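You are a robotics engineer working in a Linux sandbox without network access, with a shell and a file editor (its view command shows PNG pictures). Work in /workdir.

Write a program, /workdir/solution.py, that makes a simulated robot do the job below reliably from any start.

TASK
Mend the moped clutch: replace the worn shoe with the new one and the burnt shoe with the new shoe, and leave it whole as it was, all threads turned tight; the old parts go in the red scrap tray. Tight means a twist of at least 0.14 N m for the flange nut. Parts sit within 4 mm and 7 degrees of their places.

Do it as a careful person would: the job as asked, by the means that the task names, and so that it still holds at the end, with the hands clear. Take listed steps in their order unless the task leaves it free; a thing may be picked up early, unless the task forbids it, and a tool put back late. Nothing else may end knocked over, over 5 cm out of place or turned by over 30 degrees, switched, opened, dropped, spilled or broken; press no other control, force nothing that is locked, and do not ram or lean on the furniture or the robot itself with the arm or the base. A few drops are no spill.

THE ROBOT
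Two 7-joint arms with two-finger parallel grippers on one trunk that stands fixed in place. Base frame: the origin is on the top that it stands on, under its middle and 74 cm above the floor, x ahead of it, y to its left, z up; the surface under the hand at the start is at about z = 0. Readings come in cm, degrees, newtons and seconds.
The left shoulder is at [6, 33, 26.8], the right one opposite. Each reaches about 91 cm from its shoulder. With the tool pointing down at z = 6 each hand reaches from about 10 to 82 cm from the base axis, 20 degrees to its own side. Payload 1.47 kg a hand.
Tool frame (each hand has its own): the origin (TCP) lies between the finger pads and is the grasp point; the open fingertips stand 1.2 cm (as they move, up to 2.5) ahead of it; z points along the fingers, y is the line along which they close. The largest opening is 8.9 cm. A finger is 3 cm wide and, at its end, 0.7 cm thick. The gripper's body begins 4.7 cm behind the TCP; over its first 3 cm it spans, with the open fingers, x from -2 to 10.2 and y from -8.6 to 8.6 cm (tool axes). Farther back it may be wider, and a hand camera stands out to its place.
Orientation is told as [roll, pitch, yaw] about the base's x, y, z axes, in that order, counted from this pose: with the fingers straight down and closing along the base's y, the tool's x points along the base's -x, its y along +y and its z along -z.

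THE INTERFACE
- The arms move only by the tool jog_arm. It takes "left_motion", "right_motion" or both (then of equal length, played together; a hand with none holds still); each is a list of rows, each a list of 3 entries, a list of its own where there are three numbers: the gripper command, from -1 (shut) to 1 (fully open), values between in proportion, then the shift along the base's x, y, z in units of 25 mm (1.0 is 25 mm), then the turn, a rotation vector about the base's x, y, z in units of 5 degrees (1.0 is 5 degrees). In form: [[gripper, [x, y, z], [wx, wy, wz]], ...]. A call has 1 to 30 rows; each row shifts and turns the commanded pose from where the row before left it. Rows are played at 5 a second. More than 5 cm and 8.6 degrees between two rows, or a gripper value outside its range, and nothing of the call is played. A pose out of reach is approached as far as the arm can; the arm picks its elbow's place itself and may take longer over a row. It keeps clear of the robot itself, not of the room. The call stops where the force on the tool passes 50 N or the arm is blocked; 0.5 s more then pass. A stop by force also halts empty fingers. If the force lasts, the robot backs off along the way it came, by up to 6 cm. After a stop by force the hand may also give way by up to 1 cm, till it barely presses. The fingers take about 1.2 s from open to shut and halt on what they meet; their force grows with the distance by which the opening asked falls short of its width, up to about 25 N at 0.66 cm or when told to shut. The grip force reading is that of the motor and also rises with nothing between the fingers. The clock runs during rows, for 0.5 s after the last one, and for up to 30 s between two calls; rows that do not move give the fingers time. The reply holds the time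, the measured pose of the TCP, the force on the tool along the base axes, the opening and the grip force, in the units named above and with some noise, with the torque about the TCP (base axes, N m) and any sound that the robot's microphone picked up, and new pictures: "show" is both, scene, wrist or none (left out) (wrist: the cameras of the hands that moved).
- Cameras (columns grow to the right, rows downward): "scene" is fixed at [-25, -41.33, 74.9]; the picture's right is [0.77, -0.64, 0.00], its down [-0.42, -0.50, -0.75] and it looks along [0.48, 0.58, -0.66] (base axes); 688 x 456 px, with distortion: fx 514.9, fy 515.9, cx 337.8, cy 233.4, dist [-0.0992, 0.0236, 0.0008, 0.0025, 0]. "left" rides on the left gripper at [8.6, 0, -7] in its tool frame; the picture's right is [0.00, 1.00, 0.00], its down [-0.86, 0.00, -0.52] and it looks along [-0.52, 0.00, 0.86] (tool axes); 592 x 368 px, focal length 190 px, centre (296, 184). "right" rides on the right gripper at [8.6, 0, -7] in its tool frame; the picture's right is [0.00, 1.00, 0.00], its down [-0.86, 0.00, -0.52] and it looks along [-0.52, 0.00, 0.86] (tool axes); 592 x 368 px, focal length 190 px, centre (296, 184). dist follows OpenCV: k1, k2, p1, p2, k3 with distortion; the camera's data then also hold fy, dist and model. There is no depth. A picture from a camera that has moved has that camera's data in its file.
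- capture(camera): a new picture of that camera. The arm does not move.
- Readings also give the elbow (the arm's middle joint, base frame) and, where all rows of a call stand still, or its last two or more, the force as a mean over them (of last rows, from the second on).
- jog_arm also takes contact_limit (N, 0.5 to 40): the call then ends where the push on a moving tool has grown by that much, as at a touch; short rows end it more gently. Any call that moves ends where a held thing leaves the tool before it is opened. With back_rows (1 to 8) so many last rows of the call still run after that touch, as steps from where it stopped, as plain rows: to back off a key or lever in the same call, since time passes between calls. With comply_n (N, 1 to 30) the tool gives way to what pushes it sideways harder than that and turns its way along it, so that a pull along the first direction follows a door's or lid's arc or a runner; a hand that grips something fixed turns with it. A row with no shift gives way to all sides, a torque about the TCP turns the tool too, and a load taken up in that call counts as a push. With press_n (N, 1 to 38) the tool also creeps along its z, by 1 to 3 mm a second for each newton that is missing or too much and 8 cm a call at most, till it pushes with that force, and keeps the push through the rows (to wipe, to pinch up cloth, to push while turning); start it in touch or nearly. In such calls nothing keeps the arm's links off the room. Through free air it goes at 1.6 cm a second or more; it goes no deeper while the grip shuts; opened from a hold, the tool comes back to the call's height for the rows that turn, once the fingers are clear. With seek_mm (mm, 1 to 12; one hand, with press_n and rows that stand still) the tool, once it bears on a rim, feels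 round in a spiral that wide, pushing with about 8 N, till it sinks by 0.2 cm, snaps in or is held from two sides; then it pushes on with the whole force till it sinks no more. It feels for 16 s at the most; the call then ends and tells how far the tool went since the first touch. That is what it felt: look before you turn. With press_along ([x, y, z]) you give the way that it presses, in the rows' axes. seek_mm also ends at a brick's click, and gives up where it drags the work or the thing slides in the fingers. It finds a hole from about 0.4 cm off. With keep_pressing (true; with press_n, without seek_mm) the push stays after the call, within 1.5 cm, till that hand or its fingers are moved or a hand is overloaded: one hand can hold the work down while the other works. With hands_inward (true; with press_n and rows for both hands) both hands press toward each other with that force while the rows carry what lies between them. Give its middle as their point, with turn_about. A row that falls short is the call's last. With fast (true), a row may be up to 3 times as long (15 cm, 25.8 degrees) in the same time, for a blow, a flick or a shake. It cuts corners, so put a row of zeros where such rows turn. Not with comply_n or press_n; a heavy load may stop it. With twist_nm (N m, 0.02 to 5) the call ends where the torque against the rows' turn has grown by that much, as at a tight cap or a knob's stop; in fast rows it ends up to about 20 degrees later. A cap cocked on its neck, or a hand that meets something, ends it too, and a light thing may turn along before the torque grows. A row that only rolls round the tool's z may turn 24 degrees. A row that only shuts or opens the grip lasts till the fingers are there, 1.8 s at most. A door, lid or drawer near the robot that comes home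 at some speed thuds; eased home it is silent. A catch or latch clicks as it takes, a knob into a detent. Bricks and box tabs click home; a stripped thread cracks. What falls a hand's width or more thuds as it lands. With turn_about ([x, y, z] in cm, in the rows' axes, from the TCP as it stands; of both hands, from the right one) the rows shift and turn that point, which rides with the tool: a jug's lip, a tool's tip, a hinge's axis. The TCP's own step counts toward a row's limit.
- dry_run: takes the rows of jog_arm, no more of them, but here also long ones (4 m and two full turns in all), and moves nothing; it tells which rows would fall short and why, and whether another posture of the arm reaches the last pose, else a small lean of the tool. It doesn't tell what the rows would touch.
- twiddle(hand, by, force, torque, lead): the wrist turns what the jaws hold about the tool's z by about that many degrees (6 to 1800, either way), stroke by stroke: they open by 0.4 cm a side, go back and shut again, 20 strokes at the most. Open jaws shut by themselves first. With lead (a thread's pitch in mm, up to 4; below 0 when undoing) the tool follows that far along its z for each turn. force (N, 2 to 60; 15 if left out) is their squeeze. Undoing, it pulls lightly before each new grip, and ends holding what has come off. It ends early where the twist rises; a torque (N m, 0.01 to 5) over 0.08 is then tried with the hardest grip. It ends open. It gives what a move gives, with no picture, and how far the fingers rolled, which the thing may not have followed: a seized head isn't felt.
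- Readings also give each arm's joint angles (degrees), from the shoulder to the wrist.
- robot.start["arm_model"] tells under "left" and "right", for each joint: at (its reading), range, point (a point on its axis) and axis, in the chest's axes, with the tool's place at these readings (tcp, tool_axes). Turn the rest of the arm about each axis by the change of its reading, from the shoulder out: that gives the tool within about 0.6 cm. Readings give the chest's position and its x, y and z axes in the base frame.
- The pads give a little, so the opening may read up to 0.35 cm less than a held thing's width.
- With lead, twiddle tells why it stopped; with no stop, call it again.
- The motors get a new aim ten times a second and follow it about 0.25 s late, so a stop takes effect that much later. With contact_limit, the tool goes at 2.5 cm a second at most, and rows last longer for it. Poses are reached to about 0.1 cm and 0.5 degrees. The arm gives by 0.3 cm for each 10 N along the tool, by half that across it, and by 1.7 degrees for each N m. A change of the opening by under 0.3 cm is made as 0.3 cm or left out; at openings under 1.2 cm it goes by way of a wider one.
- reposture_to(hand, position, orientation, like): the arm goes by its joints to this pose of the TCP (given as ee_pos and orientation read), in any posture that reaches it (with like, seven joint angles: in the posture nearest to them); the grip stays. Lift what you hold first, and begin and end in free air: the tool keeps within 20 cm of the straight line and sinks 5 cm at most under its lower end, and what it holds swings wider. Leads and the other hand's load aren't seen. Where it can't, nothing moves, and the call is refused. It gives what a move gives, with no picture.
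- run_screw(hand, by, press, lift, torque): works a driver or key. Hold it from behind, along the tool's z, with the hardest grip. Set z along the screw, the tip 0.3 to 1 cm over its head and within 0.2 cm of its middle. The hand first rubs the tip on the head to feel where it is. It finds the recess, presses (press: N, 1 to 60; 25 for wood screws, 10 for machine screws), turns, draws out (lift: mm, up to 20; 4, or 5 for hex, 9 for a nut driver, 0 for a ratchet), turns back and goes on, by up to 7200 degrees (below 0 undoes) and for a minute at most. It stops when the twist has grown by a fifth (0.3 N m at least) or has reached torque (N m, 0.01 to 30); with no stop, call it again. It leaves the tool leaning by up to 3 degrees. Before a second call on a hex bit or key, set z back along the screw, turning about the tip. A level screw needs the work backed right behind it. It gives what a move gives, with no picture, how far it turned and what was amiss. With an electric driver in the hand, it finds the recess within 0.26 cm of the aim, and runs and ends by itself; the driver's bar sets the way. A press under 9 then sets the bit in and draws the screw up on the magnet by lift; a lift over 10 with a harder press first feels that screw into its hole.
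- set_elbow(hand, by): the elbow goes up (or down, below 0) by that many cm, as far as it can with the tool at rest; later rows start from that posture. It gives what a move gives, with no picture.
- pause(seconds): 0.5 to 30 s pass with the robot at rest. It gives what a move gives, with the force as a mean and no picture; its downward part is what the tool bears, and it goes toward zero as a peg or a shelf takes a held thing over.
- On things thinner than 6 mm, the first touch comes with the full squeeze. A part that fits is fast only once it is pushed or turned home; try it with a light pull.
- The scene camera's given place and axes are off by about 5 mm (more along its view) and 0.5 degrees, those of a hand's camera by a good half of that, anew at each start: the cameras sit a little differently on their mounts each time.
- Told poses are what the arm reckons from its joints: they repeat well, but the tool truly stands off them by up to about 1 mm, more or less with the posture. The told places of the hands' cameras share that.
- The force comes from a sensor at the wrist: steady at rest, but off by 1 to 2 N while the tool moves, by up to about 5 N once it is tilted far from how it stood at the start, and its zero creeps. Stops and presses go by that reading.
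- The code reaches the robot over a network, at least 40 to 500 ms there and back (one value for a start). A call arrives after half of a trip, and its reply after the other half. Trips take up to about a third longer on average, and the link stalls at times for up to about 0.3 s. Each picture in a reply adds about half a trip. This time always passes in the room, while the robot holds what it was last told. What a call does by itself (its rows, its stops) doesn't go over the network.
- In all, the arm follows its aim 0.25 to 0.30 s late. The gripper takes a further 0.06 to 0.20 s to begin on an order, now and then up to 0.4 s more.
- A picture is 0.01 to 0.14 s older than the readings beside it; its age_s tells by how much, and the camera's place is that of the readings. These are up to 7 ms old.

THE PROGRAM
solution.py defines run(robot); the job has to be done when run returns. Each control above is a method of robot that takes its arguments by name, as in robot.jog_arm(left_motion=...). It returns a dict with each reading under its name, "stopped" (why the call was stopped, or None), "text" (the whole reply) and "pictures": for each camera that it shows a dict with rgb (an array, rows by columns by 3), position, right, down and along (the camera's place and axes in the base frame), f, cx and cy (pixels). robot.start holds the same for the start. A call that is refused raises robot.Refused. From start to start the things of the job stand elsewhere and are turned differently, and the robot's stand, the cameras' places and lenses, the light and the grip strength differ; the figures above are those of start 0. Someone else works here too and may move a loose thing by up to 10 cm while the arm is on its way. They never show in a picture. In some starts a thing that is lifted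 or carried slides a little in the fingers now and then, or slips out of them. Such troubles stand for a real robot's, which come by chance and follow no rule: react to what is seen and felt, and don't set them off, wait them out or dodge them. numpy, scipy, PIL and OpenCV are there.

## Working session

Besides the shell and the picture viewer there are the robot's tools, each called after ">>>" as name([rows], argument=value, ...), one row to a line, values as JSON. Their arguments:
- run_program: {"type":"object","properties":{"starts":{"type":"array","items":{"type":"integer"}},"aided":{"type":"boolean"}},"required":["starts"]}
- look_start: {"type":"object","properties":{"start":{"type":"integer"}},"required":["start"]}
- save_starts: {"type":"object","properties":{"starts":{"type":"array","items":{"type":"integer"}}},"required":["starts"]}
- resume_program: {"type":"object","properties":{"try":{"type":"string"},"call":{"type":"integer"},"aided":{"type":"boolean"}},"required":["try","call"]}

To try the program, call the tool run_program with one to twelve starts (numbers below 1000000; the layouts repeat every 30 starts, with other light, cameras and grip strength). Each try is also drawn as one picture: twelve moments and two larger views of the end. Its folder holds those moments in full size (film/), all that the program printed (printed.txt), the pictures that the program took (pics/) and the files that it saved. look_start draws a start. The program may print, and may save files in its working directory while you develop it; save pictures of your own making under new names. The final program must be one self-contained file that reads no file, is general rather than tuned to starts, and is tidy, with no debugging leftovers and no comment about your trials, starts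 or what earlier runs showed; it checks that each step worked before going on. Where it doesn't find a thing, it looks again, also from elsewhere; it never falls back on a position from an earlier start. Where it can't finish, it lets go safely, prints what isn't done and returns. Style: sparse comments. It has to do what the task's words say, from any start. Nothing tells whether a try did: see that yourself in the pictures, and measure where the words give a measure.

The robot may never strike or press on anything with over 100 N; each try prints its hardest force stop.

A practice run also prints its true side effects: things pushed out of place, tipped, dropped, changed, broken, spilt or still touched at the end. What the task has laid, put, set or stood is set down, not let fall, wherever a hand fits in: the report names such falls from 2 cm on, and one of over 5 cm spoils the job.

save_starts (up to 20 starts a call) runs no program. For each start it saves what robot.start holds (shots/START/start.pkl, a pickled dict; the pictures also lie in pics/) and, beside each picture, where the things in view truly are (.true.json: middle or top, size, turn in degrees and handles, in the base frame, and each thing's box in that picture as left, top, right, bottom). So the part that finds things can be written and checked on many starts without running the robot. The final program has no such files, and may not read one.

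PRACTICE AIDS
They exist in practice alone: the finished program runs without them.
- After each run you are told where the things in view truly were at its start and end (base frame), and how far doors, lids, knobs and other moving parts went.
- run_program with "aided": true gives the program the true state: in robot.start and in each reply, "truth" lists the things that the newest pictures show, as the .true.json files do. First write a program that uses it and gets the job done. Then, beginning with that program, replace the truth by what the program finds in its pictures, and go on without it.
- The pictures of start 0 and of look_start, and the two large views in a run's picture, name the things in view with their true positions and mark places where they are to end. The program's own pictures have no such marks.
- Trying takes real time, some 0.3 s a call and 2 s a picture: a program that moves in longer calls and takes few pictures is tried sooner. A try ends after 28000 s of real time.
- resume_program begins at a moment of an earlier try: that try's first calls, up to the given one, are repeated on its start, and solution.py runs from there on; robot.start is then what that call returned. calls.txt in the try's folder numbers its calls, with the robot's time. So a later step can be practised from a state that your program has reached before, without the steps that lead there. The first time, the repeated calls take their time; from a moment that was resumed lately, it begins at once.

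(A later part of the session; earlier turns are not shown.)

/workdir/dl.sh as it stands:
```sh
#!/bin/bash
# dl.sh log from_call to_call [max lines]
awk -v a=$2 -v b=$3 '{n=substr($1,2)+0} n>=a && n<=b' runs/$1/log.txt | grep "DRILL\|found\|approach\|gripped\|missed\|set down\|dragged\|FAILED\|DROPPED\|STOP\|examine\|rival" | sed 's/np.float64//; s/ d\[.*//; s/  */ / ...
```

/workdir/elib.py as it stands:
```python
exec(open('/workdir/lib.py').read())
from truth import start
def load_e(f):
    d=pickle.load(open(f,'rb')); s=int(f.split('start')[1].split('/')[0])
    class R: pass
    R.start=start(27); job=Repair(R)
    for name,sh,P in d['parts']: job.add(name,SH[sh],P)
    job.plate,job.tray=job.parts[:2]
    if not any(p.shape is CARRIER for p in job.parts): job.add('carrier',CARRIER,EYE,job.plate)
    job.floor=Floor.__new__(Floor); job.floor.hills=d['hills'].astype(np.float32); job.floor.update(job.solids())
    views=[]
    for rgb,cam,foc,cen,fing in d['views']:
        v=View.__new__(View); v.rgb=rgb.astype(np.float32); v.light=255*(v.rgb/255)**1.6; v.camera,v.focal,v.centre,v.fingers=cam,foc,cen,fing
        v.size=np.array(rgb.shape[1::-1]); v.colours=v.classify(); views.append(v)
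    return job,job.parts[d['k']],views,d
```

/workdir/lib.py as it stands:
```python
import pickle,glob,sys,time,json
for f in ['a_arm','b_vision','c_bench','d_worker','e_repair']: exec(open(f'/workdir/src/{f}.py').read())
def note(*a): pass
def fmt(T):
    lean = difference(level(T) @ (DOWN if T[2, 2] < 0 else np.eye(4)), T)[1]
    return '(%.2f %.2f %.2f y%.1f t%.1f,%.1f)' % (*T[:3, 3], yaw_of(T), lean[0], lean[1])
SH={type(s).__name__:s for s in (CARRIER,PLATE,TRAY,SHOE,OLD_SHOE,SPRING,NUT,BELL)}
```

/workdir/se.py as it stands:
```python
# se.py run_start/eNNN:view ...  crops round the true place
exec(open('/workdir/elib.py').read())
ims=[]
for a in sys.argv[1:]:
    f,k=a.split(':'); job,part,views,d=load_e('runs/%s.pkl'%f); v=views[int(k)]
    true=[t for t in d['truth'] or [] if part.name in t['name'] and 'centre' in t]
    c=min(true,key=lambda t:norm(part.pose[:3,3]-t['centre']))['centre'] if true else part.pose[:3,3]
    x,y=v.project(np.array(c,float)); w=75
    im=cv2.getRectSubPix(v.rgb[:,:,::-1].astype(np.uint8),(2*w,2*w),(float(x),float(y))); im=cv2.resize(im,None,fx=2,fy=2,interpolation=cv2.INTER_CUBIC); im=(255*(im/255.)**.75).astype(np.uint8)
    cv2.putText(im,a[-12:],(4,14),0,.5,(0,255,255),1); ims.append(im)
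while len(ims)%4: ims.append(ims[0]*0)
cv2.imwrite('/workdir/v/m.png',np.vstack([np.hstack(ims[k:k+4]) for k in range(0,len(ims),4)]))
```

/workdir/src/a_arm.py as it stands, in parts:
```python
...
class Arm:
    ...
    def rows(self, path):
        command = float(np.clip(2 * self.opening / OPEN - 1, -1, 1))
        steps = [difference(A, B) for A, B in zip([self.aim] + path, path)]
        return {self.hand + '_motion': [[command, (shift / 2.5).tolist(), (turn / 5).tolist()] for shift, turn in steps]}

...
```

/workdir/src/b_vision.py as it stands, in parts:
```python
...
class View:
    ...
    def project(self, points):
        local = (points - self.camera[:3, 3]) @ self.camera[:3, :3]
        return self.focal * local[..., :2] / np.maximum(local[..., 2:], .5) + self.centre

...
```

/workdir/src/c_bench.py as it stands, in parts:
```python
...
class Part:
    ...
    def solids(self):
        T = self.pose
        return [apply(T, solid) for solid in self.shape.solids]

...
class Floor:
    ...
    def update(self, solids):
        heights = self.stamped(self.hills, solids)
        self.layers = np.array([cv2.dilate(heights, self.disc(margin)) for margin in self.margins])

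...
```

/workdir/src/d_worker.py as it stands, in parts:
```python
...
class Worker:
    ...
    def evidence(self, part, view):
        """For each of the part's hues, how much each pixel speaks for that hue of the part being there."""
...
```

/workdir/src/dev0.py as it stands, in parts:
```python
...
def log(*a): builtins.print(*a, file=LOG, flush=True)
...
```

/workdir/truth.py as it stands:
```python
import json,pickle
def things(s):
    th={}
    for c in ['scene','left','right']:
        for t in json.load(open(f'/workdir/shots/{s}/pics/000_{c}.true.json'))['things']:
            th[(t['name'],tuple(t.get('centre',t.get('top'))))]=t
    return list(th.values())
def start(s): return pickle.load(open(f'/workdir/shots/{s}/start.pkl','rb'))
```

>>> run_program(starts=[1,2,3,4,5,6], aided=true)

```text
start 1: the program ran to its end; ended at 1074 s after 430 calls; force stops 0; side effects: none; picture: runs/035_start1/film.png
truly, at the start (base frame, cm): new shoe middle [38.5, 12.4, 1.4], turned 123.0 degrees; new shoe middle [11.7, 16.3, 1.4], turned 147.0 degrees; blue shoe spring middle [29.7, 5.7, 5.9], turned 175.0 degrees; blue shoe spring middle [29.3, 0.3, 5.9], turned 175.0 degrees; clutch bell middle [29.5, 3.0, 6.1], turned -90.0 degrees; flange nut middle [29.5, 3.0, 9.3], turned -90.0 degrees; worn shoe middle [31.4, 2.8, 4.9], turned -90.0 degrees; burnt shoe middle [27.6, 3.2, 4.9], turned 90.0 degrees; red scrap tray top [30.5, -16.5, 0.4], turned -90.0 degrees; clutch leaflet middle [56.0, 11.1, 13.3], turned -92.0 degrees; red plug cap middle [41.4, 43.8, 3.4], turned -90.0 degrees; long head nut middle [36.0, 40.6, 2.1], turned -90.0 degrees; thick washer middle [30.8, 40.6, 2.1], turned -90.0 degrees; long head nut middle [36.0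, 45.0, 2.1], turned -90.0 degrees; red scrap tray middle [30.5, -16.5, 1.3], turned -90.0 degrees; thick washer middle [30.8, 45.0, 2.1], turned -90.0 degrees
truly, at the end (base frame, cm): new shoe middle [31.4, 2.9, 4.9], turned -89.0 degrees; new shoe middle [27.5, 3.2, 4.9], turned 89.0 degrees; blue shoe spring middle [29.7, 5.7, 5.9], turned 174.0 degrees; blue shoe spring middle [29.2, 0.3, 5.9], turned 175.0 degrees; clutch bell middle [29.5, 3.0, 6.1], turned 90.0 degrees; flange nut middle [29.5, 3.0, 9.3], turned -97.0 degrees; worn shoe middle [35.3, -17.3, 1.8], turned 89.0 degrees; burnt shoe middle [28.6, -15.3, 1.8], turned 74.0 degrees; red scrap tray top [30.5, -16.5, 0.4], turned -90.0 degrees; red scrap tray middle [30.5, -16.5, 1.3], turned -90.0 degrees; clutch leaflet middle [56.0, 11.1, 13.3], turned -92.0 degrees; long head nut middle [36.0, 40.6, 2.1], turned -90.0 degrees
END

start 2: the program ran to its end; ended at 554 s after 217 calls; force stops 0; side effects: none; picture: runs/035_start2/film.png
truly, at the start (base frame, cm): new shoe middle [30.5, 12.8, 1.4], turned -3.0 degrees; new shoe middle [32.7, -0.1, 1.4], turned 47.0 degrees; blue shoe spring middle [19.7, 5.7, 5.9], turned 175.0 degrees; clutch bell middle [19.5, 3.0, 6.1], turned -90.0 degrees; flange nut middle [19.5, 3.0, 9.3], turned -90.0 degrees; worn shoe middle [21.4, 2.8, 4.9], turned -90.0 degrees; burnt shoe middle [17.6, 3.2, 4.9], turned 90.0 degrees; red scrap tray top [20.5, -16.5, 0.4], turned -90.0 degrees; clutch leaflet middle [51.1, 3.1, 13.3], turned -93.0 degrees; red plug cap middle [31.4, 43.8, 3.4], turned -90.0 degrees; red scrap tray middle [20.5, -16.5, 1.3], turned -90.0 degrees; long head nut middle [26.0, 40.6, 2.1], turned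 -90.0 degrees; long head nut middle [26.0, 45.0, 2.1], turned -90.0 degrees; new spark plug middle [31.4, 51.6, 4.7], turned -90.0 degrees; long head nut middle [26.0, 49.4, 2.1], turned -90.0 degrees; wooden peg board middle [23.8, 47.2, 1.2], turned -90.0 degrees
truly, at the end (base frame, cm): new shoe middle [30.5, 12.8, 1.4], turned -3.0 degrees; new shoe middle [32.7, -0.1, 1.4], turned 47.0 degrees; blue shoe spring middle [19.7, 5.7, 5.9], turned 175.0 degrees; blue shoe spring middle [19.3, 0.3, 5.9], turned 175.0 degrees; clutch bell middle [19.5, 3.0, 6.1], turned -90.0 degrees; flange nut middle [17.3, 9.2, 1.8], turned -46.0 degrees; worn shoe middle [21.4, 2.8, 4.9], turned -90.0 degrees; burnt shoe middle [17.6, 3.2, 4.9], turned 90.0 degrees; red scrap tray top [20.5, -16.5, 0.4], turned -90.0 degrees; clutch leaflet middle [53.1, 4.6, 13.3], turned -87.0 degrees; red scrap tray middle [20.5, -16.5, 1.3], turned -90.0 degrees; long head nut middle [26.0, 40.6, 2.1], turned -90.0 degrees; red plug cap middle [31.4, 43.8, 3.4], turned -90.0 degrees
FAILED Mishap('the nut is out of reach')

start 3: the program ran to its end; ended at 1464 s after 797 calls; force stops 0; side effects: none; picture: runs/035_start3/film.png
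truly, at the start (base frame, cm): new shoe middle [15.5, 18.9, 1.4], turned 130.0 degrees; new shoe middle [28.3, 6.7, 1.4], turned -69.0 degrees; blue shoe spring middle [14.7, 5.7, 5.9], turned 175.0 degrees; clutch bell middle [14.5, 3.0, 6.1], turned -90.0 degrees; flange nut middle [14.5, 3.0, 9.3], turned -90.0 degrees; worn shoe middle [16.4, 2.8, 4.9], turned -90.0 degrees; burnt shoe middle [12.6, 3.2, 4.9], turned 90.0 degrees; red scrap tray top [15.5, -16.5, 0.4], turned -90.0 degrees; clutch leaflet middle [47.4, 5.4, 13.3], turned -89.0 degrees; red scrap tray middle [15.5, -16.5, 1.3], turned -90.0 degrees; red plug cap middle [26.4, 43.8, 3.4], turned -90.0 degrees; long head nut middle [21.0, 40.6, 2.1], turned -90.0 degrees; thick washer middle [15.8, 40.6, 2.1], turned -90.0 degrees; long head nut middle [21.0, 45.0, 2.1], turned -90.0 degrees
truly, at the end (base frame, cm): new shoe middle [16.5, 2.8, 4.9], turned -91.0 degrees; new shoe middle [12.6, 3.1, 4.9], turned 90.0 degrees; blue shoe spring middle [14.7, 5.6, 5.9], turned 176.0 degrees; blue shoe spring middle [14.2, 0.2, 5.9], turned 175.0 degrees; clutch bell middle [14.5, 3.0, 6.1], turned 30.0 degrees; flange nut middle [14.5, 3.0, 9.3], turned 25.0 degrees; worn shoe middle [19.1, -17.3, 1.8], turned 74.0 degrees; burnt shoe middle [13.5, -15.3, 1.8], turned 75.0 degrees; red scrap tray top [15.5, -16.5, 0.4], turned -90.0 degrees; red scrap tray middle [15.5, -16.5, 1.3], turned -90.0 degrees; clutch leaflet middle [47.7, 5.2, 13.3], turned -89.0 degrees; hollow dowel middle [10.6, 40.6, 1.6], turned -90.0 degrees
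END

start 4: the program ran to its end; ended at 782 s after 465 calls; force stops 0; side effects: none; picture: runs/035_start4/film.png
truly, at the start (base frame, cm): new shoe middle [34.9, 8.2, 1.4], turned -37.0 degrees; new shoe middle [16.3, 25.6, 1.4], turned -87.0 degrees; blue shoe spring middle [24.7, 10.7, 5.9], turned 175.0 degrees; blue shoe spring middle [24.3, 5.3, 5.9], turned 175.0 degrees; clutch bell middle [24.5, 8.0, 6.1], turned -90.0 degrees; flange nut middle [24.5, 8.0, 9.3], turned -90.0 degrees; worn shoe middle [26.4, 7.8, 4.9], turned -90.0 degrees; burnt shoe middle [22.5, 8.2, 4.9], turned 90.0 degrees; red scrap tray top [25.5, -11.5, 0.4], turned -90.0 degrees; clutch leaflet middle [55.4, -1.2, 13.3], turned -89.0 degrees; red scrap tray middle [25.5, -11.5, 1.3], turned -90.0 degrees; red plug cap middle [36.4, 48.8, 3.4], turned -90.0 degrees; long head nut middle [31.0, 45.6, 2.1], turned -90.0 degrees; thick washer middle [25.8, 45.6, 2.1], turned -90.0 degrees; long head nut middle [31.0, 50.0, 2.1], turned -90.0 degrees; hollow dowel middle [20.6, 45.6, 1.6], turned -90.0 degrees
truly, at the end (base frame, cm): new shoe middle [34.9, 8.2, 1.4], turned -37.0 degrees; new shoe middle [16.3, 25.6, 1.4], turned -87.0 degrees; blue shoe spring middle [25.4, -37.2, 0.5], turned -27.0 degrees; blue shoe spring middle [24.2, 5.4, 5.9], turned 175.0 degrees; clutch bell middle [38.0, 28.0, 2.5], turned -90.0 degrees; flange nut middle [28.0, 21.9, 0.7], turned -90.0 degrees; worn shoe middle [26.4, 7.9, 4.9], turned -90.0 degrees; burnt shoe middle [22.5, 8.2, 4.9], turned 89.0 degrees; red scrap tray top [25.5, -11.5, 0.4], turned -90.0 degrees; red scrap tray middle [25.5, -11.5, 1.3], turned -90.0 degrees
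FAILED Mishap('the spring is out of reach')

start 5: the program ran to its end; ended at 1164 s after 580 calls; force stops 0; side effects: none; picture: runs/035_start5/film.png
truly, at the start (base frame, cm): new shoe middle [38.3, 28.9, 1.4], turned 106.0 degrees; new shoe middle [22.0, 27.8, 1.4], turned 61.0 degrees; blue shoe spring middle [24.7, 5.7, 5.9], turned 175.0 degrees; blue shoe spring middle [24.3, 0.3, 5.9], turned 175.0 degrees; clutch bell middle [24.5, 3.0, 6.1], turned -90.0 degrees; flange nut middle [24.5, 3.0, 9.3], turned -90.0 degrees; worn shoe middle [26.4, 2.8, 4.9], turned -90.0 degrees; burnt shoe middle [22.6, 3.2, 4.9], turned 90.0 degrees; red scrap tray top [25.5, -16.5, 0.4], turned -90.0 degrees; red plug cap middle [36.4, 43.8, 3.4], turned -90.0 degrees; clutch leaflet middle [53.9, -3.8, 13.3], turned -87.0 degrees; new spark plug middle [36.4, 51.6, 4.7], turned -90.0 degrees; long head nut middle [31.0, 40.6, 2.1], turned -90.0 degrees; long head nut middle [31.0, 45.0, 2.1], turned -90.0 degrees; long head nut middle [31.0, 49.4, 2.1], turned -90.0 degrees; red scrap tray middle [25.5, -16.5, 1.3], turned -90.0 degrees
truly, at the end (base frame, cm): new shoe middle [26.4, 2.8, 4.9], turned -90.0 degrees; new shoe middle [22.6, 3.1, 4.9], turned 91.0 degrees; blue shoe spring middle [24.6, 5.6, 5.9], turned 175.0 degrees; blue shoe spring middle [24.3, 0.2, 5.9], turned -4.0 degrees; clutch bell middle [24.5, 3.0, 6.1], turned -90.0 degrees; flange nut middle [24.5, 3.0, 9.3], turned -97.0 degrees; worn shoe middle [29.8, -17.4, 1.8], turned 89.0 degrees; burnt shoe middle [23.8, -16.2, 1.8], turned 90.0 degrees; red scrap tray top [25.5, -16.5, 0.4], turned -90.0 degrees; red scrap tray middle [25.5, -16.5, 1.3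], turned -90.0 degrees; clutch leaflet middle [53.9, -3.8, 13.3], turned -87.0 degrees; thick washer middle [25.8, 40.6, 2.1], turned -90.0 degrees; hollow dowel middle [20.6, 40.6, 1.6], turned -90.0 degrees; long head nut middle [31.0, 40.6, 2.1], turned -90.0 degrees
END

start 6: the program ran to its end; ended at 276 s after 89 calls; force stops 0; side effects: clutch nut is still touched; picture: runs/035_start6/film.png
truly, at the start (base frame, cm): new shoe middle [20.1, 23.4, 1.4], turned -142.0 degrees; new shoe middle [39.6, 22.6, 1.4], turned -158.0 degrees; blue shoe spring middle [29.7, 10.7, 5.9], turned 175.0 degrees; blue shoe spring middle [29.3, 5.3, 5.9], turned 175.0 degrees; clutch bell middle [29.5, 8.0, 6.1], turned -90.0 degrees; flange nut middle [29.5, 8.0, 9.3], turned -90.0 degrees; worn shoe middle [31.4, 7.8, 4.9], turned -90.0 degrees; burnt shoe middle [27.5, 8.2, 4.9], turned 90.0 degrees; red scrap tray top [30.5, -11.5, 0.4], turned -90.0 degrees; clutch leaflet middle [58.1, 1.8, 13.3], turned -90.0 degrees; red scrap tray middle [30.5, -11.5, 1.3], turned -90.0 degrees; long head nut middle [36.0, 45.6, 2.1], turned -90.0 degrees; thick washer middle [30.8, 45.6, 2.1], turned -90.0 degrees; red plug cap middle [41.4, 48.8, 3.4], turned -90.0 degrees; hollow dowel middle [25.6, 45.6, 1.6], turned -90.0 degrees; long head nut middle [36.0, 50.0, 2.1], turned -90.0 degrees
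truly, at the end (base frame, cm): new shoe middle [20.1, 23.4, 1.4], turned -142.0 degrees; new shoe middle [39.6, 22.6, 1.4], turned -158.0 degrees; blue shoe spring middle [29.7, 10.7, 5.9], turned 175.0 degrees; blue shoe spring middle [29.3, 5.3, 5.9], turned 175.0 degrees; clutch bell middle [29.5, 8.0, 6.1], turned -90.0 degrees; flange nut middle [16.9, 15.0, 14.1], turned -166.0 degrees; worn shoe middle [31.4, 7.8, 4.9], turned -90.0 degrees; burnt shoe middle [27.5, 8.2, 4.9], turned 90.0 degrees; red scrap tray top [30.5, -11.5, 0.4], turned -90.0 degrees; red scrap tray middle [30.5, -11.5, 1.3], turned -90.0 degrees; hollow dowel middle [25.6, 45.6, 1.6], turned -90.0 degrees; thick washer middle [30.8, 45.6, 2.1], turned -90.0 degrees; hollow dowel middle [25.6, 50.0, 1.6], turned -90.0 degrees; thick washer middle [30.8, 50.0, 2.1], turned -90.0 degrees; hollow dowel middle [25.6, 54.4, 1.6], turned -90.0 degrees; clutch leaflet middle [58.1, 1.8, 13.3], turned -90.0 degrees
FAILED Mishap('there is no place for the nut')
```

```bash
cd /workdir; for s in 1 2 3 4 5 6; do echo "== $s"; grep "INJECT\|DROPPED\|MISHAP\|FAILED\|twiddle.*torque\|gap" runs/035_start$s/log.txt | cut -c1-150; done; echo; awk '{n=substr($1,2)+0} n>=30' runs/035_start6/log.txt | cut -c1-170 | head -40
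```

```text
== 1
[135 399] INJECT new shoe 3
[135 404] DROPPED new shoe (41.80 5.16 3.25 y114.9 t0.1,0.3) 0.0
[357 791] DROPPED bell (28.91 15.46 6.59 y14.6 t0.0,0.0) 0.0
[427 1068] twiddle the twist at the wrist rose to the torque asked for (29.52 3.03 11.37 y-128.0 t0.0,-0.3) 2.63 [ 20.  -8.  32. 145.   6.  42. 100.]
[427 1068] gap 0.03
== 2
[54 228] INJECT nut 4
[54 232] DROPPED nut (22.07 14.36 4.46 y-171.9 t0.3,0.2) 0.0
[216 547] MISHAP Mishap('the nut is out of reach')
[217 554] MISHAP Mishap('the nut is out of reach')
[217 554] FAILED Mishap('the nut is out of reach') [('run', 1754), ('persist', 1637), ('put_aside', 1479), ('fetch', 1288), ('pick', 1256), ('drag', 1
== 3
[141 384] DROPPED new shoe (18.71 18.39 3.25 y130.8 t0.0,0.0) 0.0
[331 685] INJECT bell 2
[331 689] DROPPED bell (28.79 25.60 3.36 y2.4 t0.4,-0.2) 0.0
[530 934] INJECT nut 8
[530 939] DROPPED nut (14.57 3.04 11.17 y180.0 t-0.1,-0.0) 0.0
[567 991] DROPPED nut (22.92 9.82 3.71 y129.2 t1.3,0.4) 0.0
[794 1459] twiddle the twist at the wrist rose to the torque asked for (14.52 2.96 11.35 y176.8 t-0.3,-0.8) 2.64 [ 67. -21.   8. 158.   3.  42.  69.]
[794 1459] gap 0.08
== 4
[80 282] INJECT spring 2
[80 286] DROPPED spring (19.21 15.97 3.57 y-19.7 t-0.3,0.0) 0.0
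[190 418] MISHAP FellShort('the arm did not get to its place')
[465 767] MISHAP Mishap('the spring is out of reach')
[465 767] FAILED Mishap('the spring is out of reach') [('run', 1754), ('persist', 1637), ('put_aside', 1479), ('fetch', 1288), ('pick', 1256), ('drag'
== 5
[272 622] INJECT spring 2
[272 625] DROPPED spring (34.83 12.10 3.26 y96.3 t-0.2,0.2) 0.0
[577 1159] twiddle the twist at the wrist rose to the torque asked for (24.49 2.99 11.33 y-127.3 t-0.5,0.4) 2.64 [ 18. -15.  40. 150.  16.  43.  99.]
[577 1159] gap 0.09
== 6
[53 219] INJECT nut 3
[53 223] DROPPED nut (18.97 11.75 6.05 y167.9 t0.2,0.5) 0.0
[88 274] MISHAP Mishap('there is no place for the nut')
[89 276] MISHAP Mishap('there is no place for the nut')
[89 276] FAILED Mishap('there is no place for the nut') [('run', 1754), ('persist', 1637), ('put_aside', 1480), ('park', 1344), ('carry', 1324)]

[31 39]    path 12 
[32 42]    at (29.49 7.94 16.94 y88.2 t0.1,-0.1) [ 71. -22. -23. 147. -11.  54. -36.]
[34 42]    path 12 
[35 45]    at (29.45 7.93 16.92 y-1.9 t-0.1,-0.3) [  88.  -26.  -39.  147.  -20.   56. -119.]
[36 45] calibrated 4 ok n1210 0.94 d[-0.05  0.05  0.  ] r[0.  0.  0.1] [0.1  0.13 0.05] [ 0.09 -0.29 -0.06]
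[36 45] refit scrap tray ok n273 0.99 d[0.06 0.21 0.  ] r[ 0.   0.  -0.1]
[36 45] refit new shoe ok n692 1.00 d[-0.07  0.08  0.  ] r[ 0.   0.  -0.1]
[36 45] refit new shoe ok n837 0.98 d[ 0.03 -0.1   0.  ] r[0.  0.  0.2]
[36 45] ===== 2 taking the nut off real 40
[37 45]    path 8 
[38 48]    at (29.38 7.98 14.85 y60.2 t0.1,0.2) [ 77. -21. -30. 149. -13.  50. -62.]
[38 48] approach nut 23.41 1 1.68 (29.41 7.97 11.40 y60.0 t0.0,0.0)
[39 48] refit clutch ok n46 1.00 d[-0.   -0.02  0.06] r[ 0.  0. -0.]
[39 48] refit nut ok n34 0.74 d[-0.03 -0.06 -0.01] r[ 0.   0.  -0.2]
[45 106] twiddle  (29.52 7.98 11.74 y-120.3 t0.5,0.1) 2.65 [ 28. -15.  19. 151.   6.  43. 102.]
[47 163] twiddle  (29.49 7.97 11.98 y-120.0 t-0.3,0.1) 2.65 [  9. -18.  38. 151.  16.  44.  94.]
[49 217] twiddle it has come off its thread and is still held (29.58 8.03 12.67 y-120.3 t-0.0,0.6) 1.67 [ 10. -19.  37. 150.  16.  46.  94.]
[51 219]    path 10 14 14 12 11 11 9 7 6 6 6
[53 219] INJECT nut 3
[53 223] DROPPED nut (18.97 11.75 6.05 y167.9 t0.2,0.5) 0.0
[56 226]    path 3 
[57 227]    at (18.95 11.72 19.00 y-108.6 t-0.1,0.0) [ 22. -53.  32. 159.  27.  72. 105.]
[59 227]    path 11 
[60 230]    at (18.92 11.74 18.95 y166.5 t-0.1,0.0) [ 41. -47.  16. 160.  12.  66.  34.]
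[62 230]    path 12 
[63 234]    at (18.94 11.74 18.92 y76.3 t0.0,0.1) [ 63. -45.  -4. 160.  -3.  65. -42.]
[65 234]    path 11 
[66 237]    at (18.96 11.75 18.94 y-8.7 t0.0,0.1) [  83.  -48.  -22.  160.  -17.   67. -114.]
[67 237]    found nut 1.1 [16.9  14.86  1.23] yaw 68 tilt 43 TRUE None
[68 237]    path 5 
[69 243]    at (14.87 13.75 13.00 y-8.9 t0.0,0.0) [  82.  -53.  -19.  173.  -18.   60. -110.]
[71 243]    path 9 
[72 246]    at (16.18 10.75 13.04 y56.1 t0.0,0.2) [ 71. -40.  -7. 168.  -5.  53. -54.]
[74 246]    path 9 
[75 248]    at (19.42 10.76 13.01 y120.9 t0.1,0.2) [ 54. -36.   5. 165.   4.  50.  -3.]
[77 248]    path 9 
[78 251]    at (20.77 13.63 13.03 y-173.6 t0.1,0.1) [ 39. -42.  15. 168.  12.  54.  50.]
[80 251]    path 9 
[81 254]    at (18.82 16.22 12.97 y-108.8 t0.3,-0.1) [ 30. -55.  26. 172.  24.  62. 105.]
[82 254]    found nut 1.12 [16.87 14.96  0.65] yaw -88 tilt 180 TRUE None
```

```bash
cd /workdir && ./dl.sh 035_start2 54 217 30; grep -n "MISHAP\|lag" runs/035_start2/log.txt | cut -c1-150; echo; ./dl.sh 035_start4 80 465 50;  awk '{n=substr($1,2)+0} n>=180 && n<=192' runs/035_start4/log.txt | cut -c1-170
```

```text
[54 232] DROPPED nut (22.07 14.36 4.46 y-171.9 t0.3,0.2) 0.0
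[68 248] found nut 0.35 [41.86 5. 4.79] yaw -38 tilt 82 TRUE ([17.3, 9.2, 1.8], -46.0, 94)
[85 278] found nut 0.31 [42.53 1.31 7.27] yaw -143 tilt 52 TRUE ([17.3, 9.2, 1.8], -46.0, 94)
[88 295] approach nut 77.26 572 0 (41.11 -0.81 10.71 y30.0 t15.0,-26.0)
[91 304] dragged nut [0. 4.5 0. ] False (41.11 -0.81 10.71 y30.0 t15.0,-26.0) (41.11 3.67 10.77 y29.9 t14.7,-26.1) None
[106 336] found nut 0.4 [ 47.03 -18.71 8.14] yaw 36 tilt 78 TRUE ([17.3, 9.2, 1.8], -46.0, 94)
[120 359] found nut -0.26 [ 44.86 -14.7 9.87] yaw -159 tilt 66 TRUE ([17.3, 9.2, 1.8], -46.0, 94)
[123 377] approach nut 262.4 348 0 (41.72 -12.17 13.12 y0.0 t-0.0,-30.0)
[126 387] dragged nut [ 2.25 -3.9 0. ] False (41.72 -12.17 13.12 y0.0 t-0.0,-30.0) (43.88 -16.15 13.10 y-0.2 t-0.1,-30.1) None
[145 420] found nut 0.21 [ 27.14 -17.73 0.97] yaw -137 tilt 102 TRUE ([17.3, 9.2, 1.8], -46.0, 94)
[172 456] found nut 0.41 [ 26.64 -13.91 0.65] yaw -154 tilt 0 TRUE ([17.3, 9.2, 1.8], -46.0, 94)
[187 482] found nut 0.02 [ 26.31 -16.67 0.97] yaw 92 tilt 102 TRUE ([17.3, 9.2, 1.8], -46.0, 94)
[189 494] approach nut 81.36 1659 0 (27.77 -13.84 4.01 y90.0 t0.0,0.0)
[192 504] dragged nut [-2.25 -3.9 0. ] False (27.77 -13.84 4.01 y90.0 t0.0,0.0) (25.61 -17.77 4.00 y90.2 t0.0,-0.1) None
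[206 523] found nut 0.31 [43.1 0.99 7.02] yaw -52 tilt 75 TRUE ([17.3, 9.2, 1.8], -46.0, 94)
[216 547] found nut 0.21 [45.41 4.19 3.03] yaw 92 tilt 10 TRUE ([17.3, 9.2, 1.8], -46.0, 94)
[217 554] FAILED Mishap('the nut is out of reach') [('run', 1754), ('persist', 1637), ('put_aside', 1479), ('fetch', 1288), ('pick', 1256), ('drag', 1228)]
135:[216 547] MISHAP Mishap('the nut is out of reach')
136:[217 554] MISHAP Mishap('the nut is out of reach')

[80 286] DROPPED spring (19.21 15.97 3.57 y-19.7 t-0.3,0.0) 0.0
[94 303] found spring 1.02 [23.04 19.02 0.52] yaw -21 tilt 135 TRUE ([22.9, 18.8, 0.5], 158.0, 93)
[109 322] found spring 1.05 [23.01 19.03 0.52] yaw -25 tilt 90 TRUE ([22.9, 18.8, 0.5], 158.0, 93)
[111 329] approach spring 27.49 2 0 (22.85 18.61 3.56 y-111.3 t0.0,0.0)
[114 336] dragged spring [ 0.63 1.61 -0. ] True (22.85 18.61 3.56 y-111.3 t0.0,0.0) (23.61 20.10 3.50 y-111.2 t-0.1,-0.2) None
[128 351] found spring 1.06 [23.63 20.61 0.52] yaw -21 tilt 135 TRUE ([23.6, 20.3, 0.5], 159.0, 93)
[143 370] found spring 1.05 [23.72 20.51 0.52] yaw -34 tilt 90 TRUE ([23.6, 20.3, 0.5], 159.0, 93)
[145 381] approach spring 47.3 18 1.04 (22.31 21.04 2.62 y158.5 t0.0,-0.0)
[148 388] gripped spring 1.07 0.01 [0.3 0.4 0.4]
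[186 413] set down spring 0.01 (29.96 -28.20 0.92 y-44.7 t-56.8,30.0) (30.80 -29.10 3.28 y-21.6 t20.1,-19.1)
[193 427] approach spring 23.04 287 1.04 (30.18 -27.67 2.54 y153.1 t-3.2,1.6)
[195 432] missed spring 2.35 0.74
[214 455] found spring 1.18 [ 30.47 -27.12 0.52] yaw -26 tilt 135 TRUE ([30.4, -27.2, 0.5], -27.0, 135)
[229 474] found spring 1.14 [ 30.45 -27.1 0.52] yaw 154 tilt 135 TRUE ([30.4, -27.2, 0.5], -27.0, 135)
[231 486] approach spring 23.3 2 0 (30.74 -26.51 3.54 y63.6 t0.0,0.0)
[234 493] dragged spring [-1.15 -2.32 0. ] True (30.74 -26.51 3.54 y63.6 t0.0,0.0) (29.68 -28.78 3.57 y63.5 t-0.3,0.1) None
[248 513] found spring 1.08 [ 29.64 -29.01 0.52] yaw -179 tilt 90 TRUE ([29.5, -29.1, 0.5], -27.0, 93)
[263 532] found spring 1.05 [ 29.59 -28.99 0.52] yaw -32 tilt 90 TRUE ([29.5, -29.1, 0.5], -27.0, 93)
[265 543] approach spring 23.3 2 0 (29.80 -28.59 3.56 y63.5 t0.0,0.0)
[268 550] dragged spring [-0.77 -1.55 0. ] True (29.80 -28.59 3.56 y63.5 t0.0,0.0) (29.07 -30.13 3.55 y63.5 t-0.1,0.0) None
[282 569] found spring 1.09 [ 28.83 -30.51 0.52] yaw 153 tilt 135 TRUE ([28.8, -30.6, 0.5], -27.0, 93)
[297 587] found spring 1.08 [ 28.82 -30.52 0.52] yaw 154 tilt 135 TRUE ([28.8, -30.6, 0.5], -27.0, 93)
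[299 599] approach spring 23.3 2 0 (29.12 -29.93 3.54 y63.7 t0.0,0.0)
[302 606] dragged spring [-1.15 -2.32 0. ] True (29.12 -29.93 3.54 y63.7 t0.0,0.0) (28.05 -32.30 3.55 y63.7 t-0.2,0.1) None
[316 625] found spring 1.03 [ 27.75 -32.8 0.52] yaw 4 tilt 90 TRUE ([27.7, -32.9, 0.5], -27.0, 93)
[335 646] found spring 1.06 [ 27.75 -32.84 0.52] yaw 154 tilt 135 TRUE ([27.7, -32.9, 0.5], -27.0, 93)
[337 656] approach spring 23.3 2 0 (28.04 -32.24 3.54 y63.8 t0.0,0.0)
[340 663] dragged spring [-1.15 -2.32 0. ] True (28.04 -32.24 3.54 y63.8 t0.0,0.0) (26.97 -34.60 3.56 y63.8 t0.0,0.0) None
[355 684] found spring 1.06 [ 26.66 -35.17 0.52] yaw 153 tilt 135 TRUE ([26.6, -35.2, 0.5], -27.0, 93)
[376 710] approach spring 23.3 2 0 (26.96 -34.58 3.54 y63.4 t0.0,0.0)
[379 718] dragged spring [-1.16 -2.32 0. ] True (26.96 -34.58 3.54 y63.4 t0.0,0.0) (25.71 -36.77 3.55 y63.3 t-0.1,0.0) None
[419 754] found spring 0.52 [ 25.64 -36.84 0.52] yaw 153 tilt 135 TRUE ([24.2, 5.4, 5.9], 175.0, 0)
[465 767] FAILED Mishap('the spring is out of reach') [('run', 1754), ('persist', 1637), ('put_aside', 1479), ('fetch', 1288), ('pick', 1256), ('drag', 1228)]
[180 395]    short:  16: the arm is stretched; short by 1.3 cm and 8.0 degrees; no clear p
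[181 395]    short:  20: the arm is stretched; short by 0.5 cm and 1.0 degrees; no clear p
[182 395]    short:  17: the arm is stretched; short by 3.2 cm and 14.0 degrees; another p
[183 395]    path 27 7 9 9 10 10 10 10 9 9 8 7 7 7 7 7 7 7 7 7 7 7 7 7 7 7 7 7
[184 408]    at (30.56 -29.06 6.68 y-21.6 t20.2,-19.2) [  76.   77.    5.   22.  -28.   96. -126.]
[186 413] set down spring 0.01 (29.96 -28.20 0.92 y-44.7 t-56.8,30.0) (30.80 -29.10 3.28 y-21.6 t20.1,-19.1)
[188 415]    lag 2.96 (30.80 -29.10 3.27 y-21.6 t20.1,-19.1) [  81.   79.  -21.   26.   -4.   90. -129.]
[189 417]    lag 1.86 (30.35 -29.23 4.31 y-21.6 t20.1,-19.2) [  82.   78.  -22.   25.   -2.   92. -129.]
[190 418]    lag 1.41 (30.10 -29.26 4.76 y-21.6 t19.9,-19.3) [  80.   83.  -23.   16.   -2.   96. -130.]
[190 418] MISHAP FellShort('the arm did not get to its place')
[192 420]    path 23 
```

```bash
cd /workdir && python se.py 035_start2/e068:0 035_start2/e068:1 035_start2/e068:2 035_start2/e068:3; cat > t12.py <<'E'
exec(open('/workdir/elib.py').read())
job,part,views,d=load_e('runs/035_start2/e068.pkl'); job.floor.update(job.solids(but=[part]))
im=cv2.imread('v/m.png'); rows=[]
for v in views:
    x,y=v.project(np.array([17.3,9.2,1.8])); red,green,blue=cv2.split(np.log(cv2.GaussianBlur(v.rgb,(0,0),.6)+4))
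    crop=lambda a: cv2.resize(cv2.getRectSubPix(a.astype(np.float32),(75,75),(float(x),float(y))),(300,300),interpolation=cv2.INTER_NEAREST)
    rows.append(np.vstack([np.clip(crop(job.evidence(part,v)[0])*127+128,0,255),np.clip(-crop(blue-green)*170,0,255)]))
cv2.imwrite('v/m.png',np.vstack([im,cv2.cvtColor(np.hstack(rows).astype(np.uint8),cv2.COLOR_GRAY2BGR)]))
E
python t12.py
```

```text
(no output)
```

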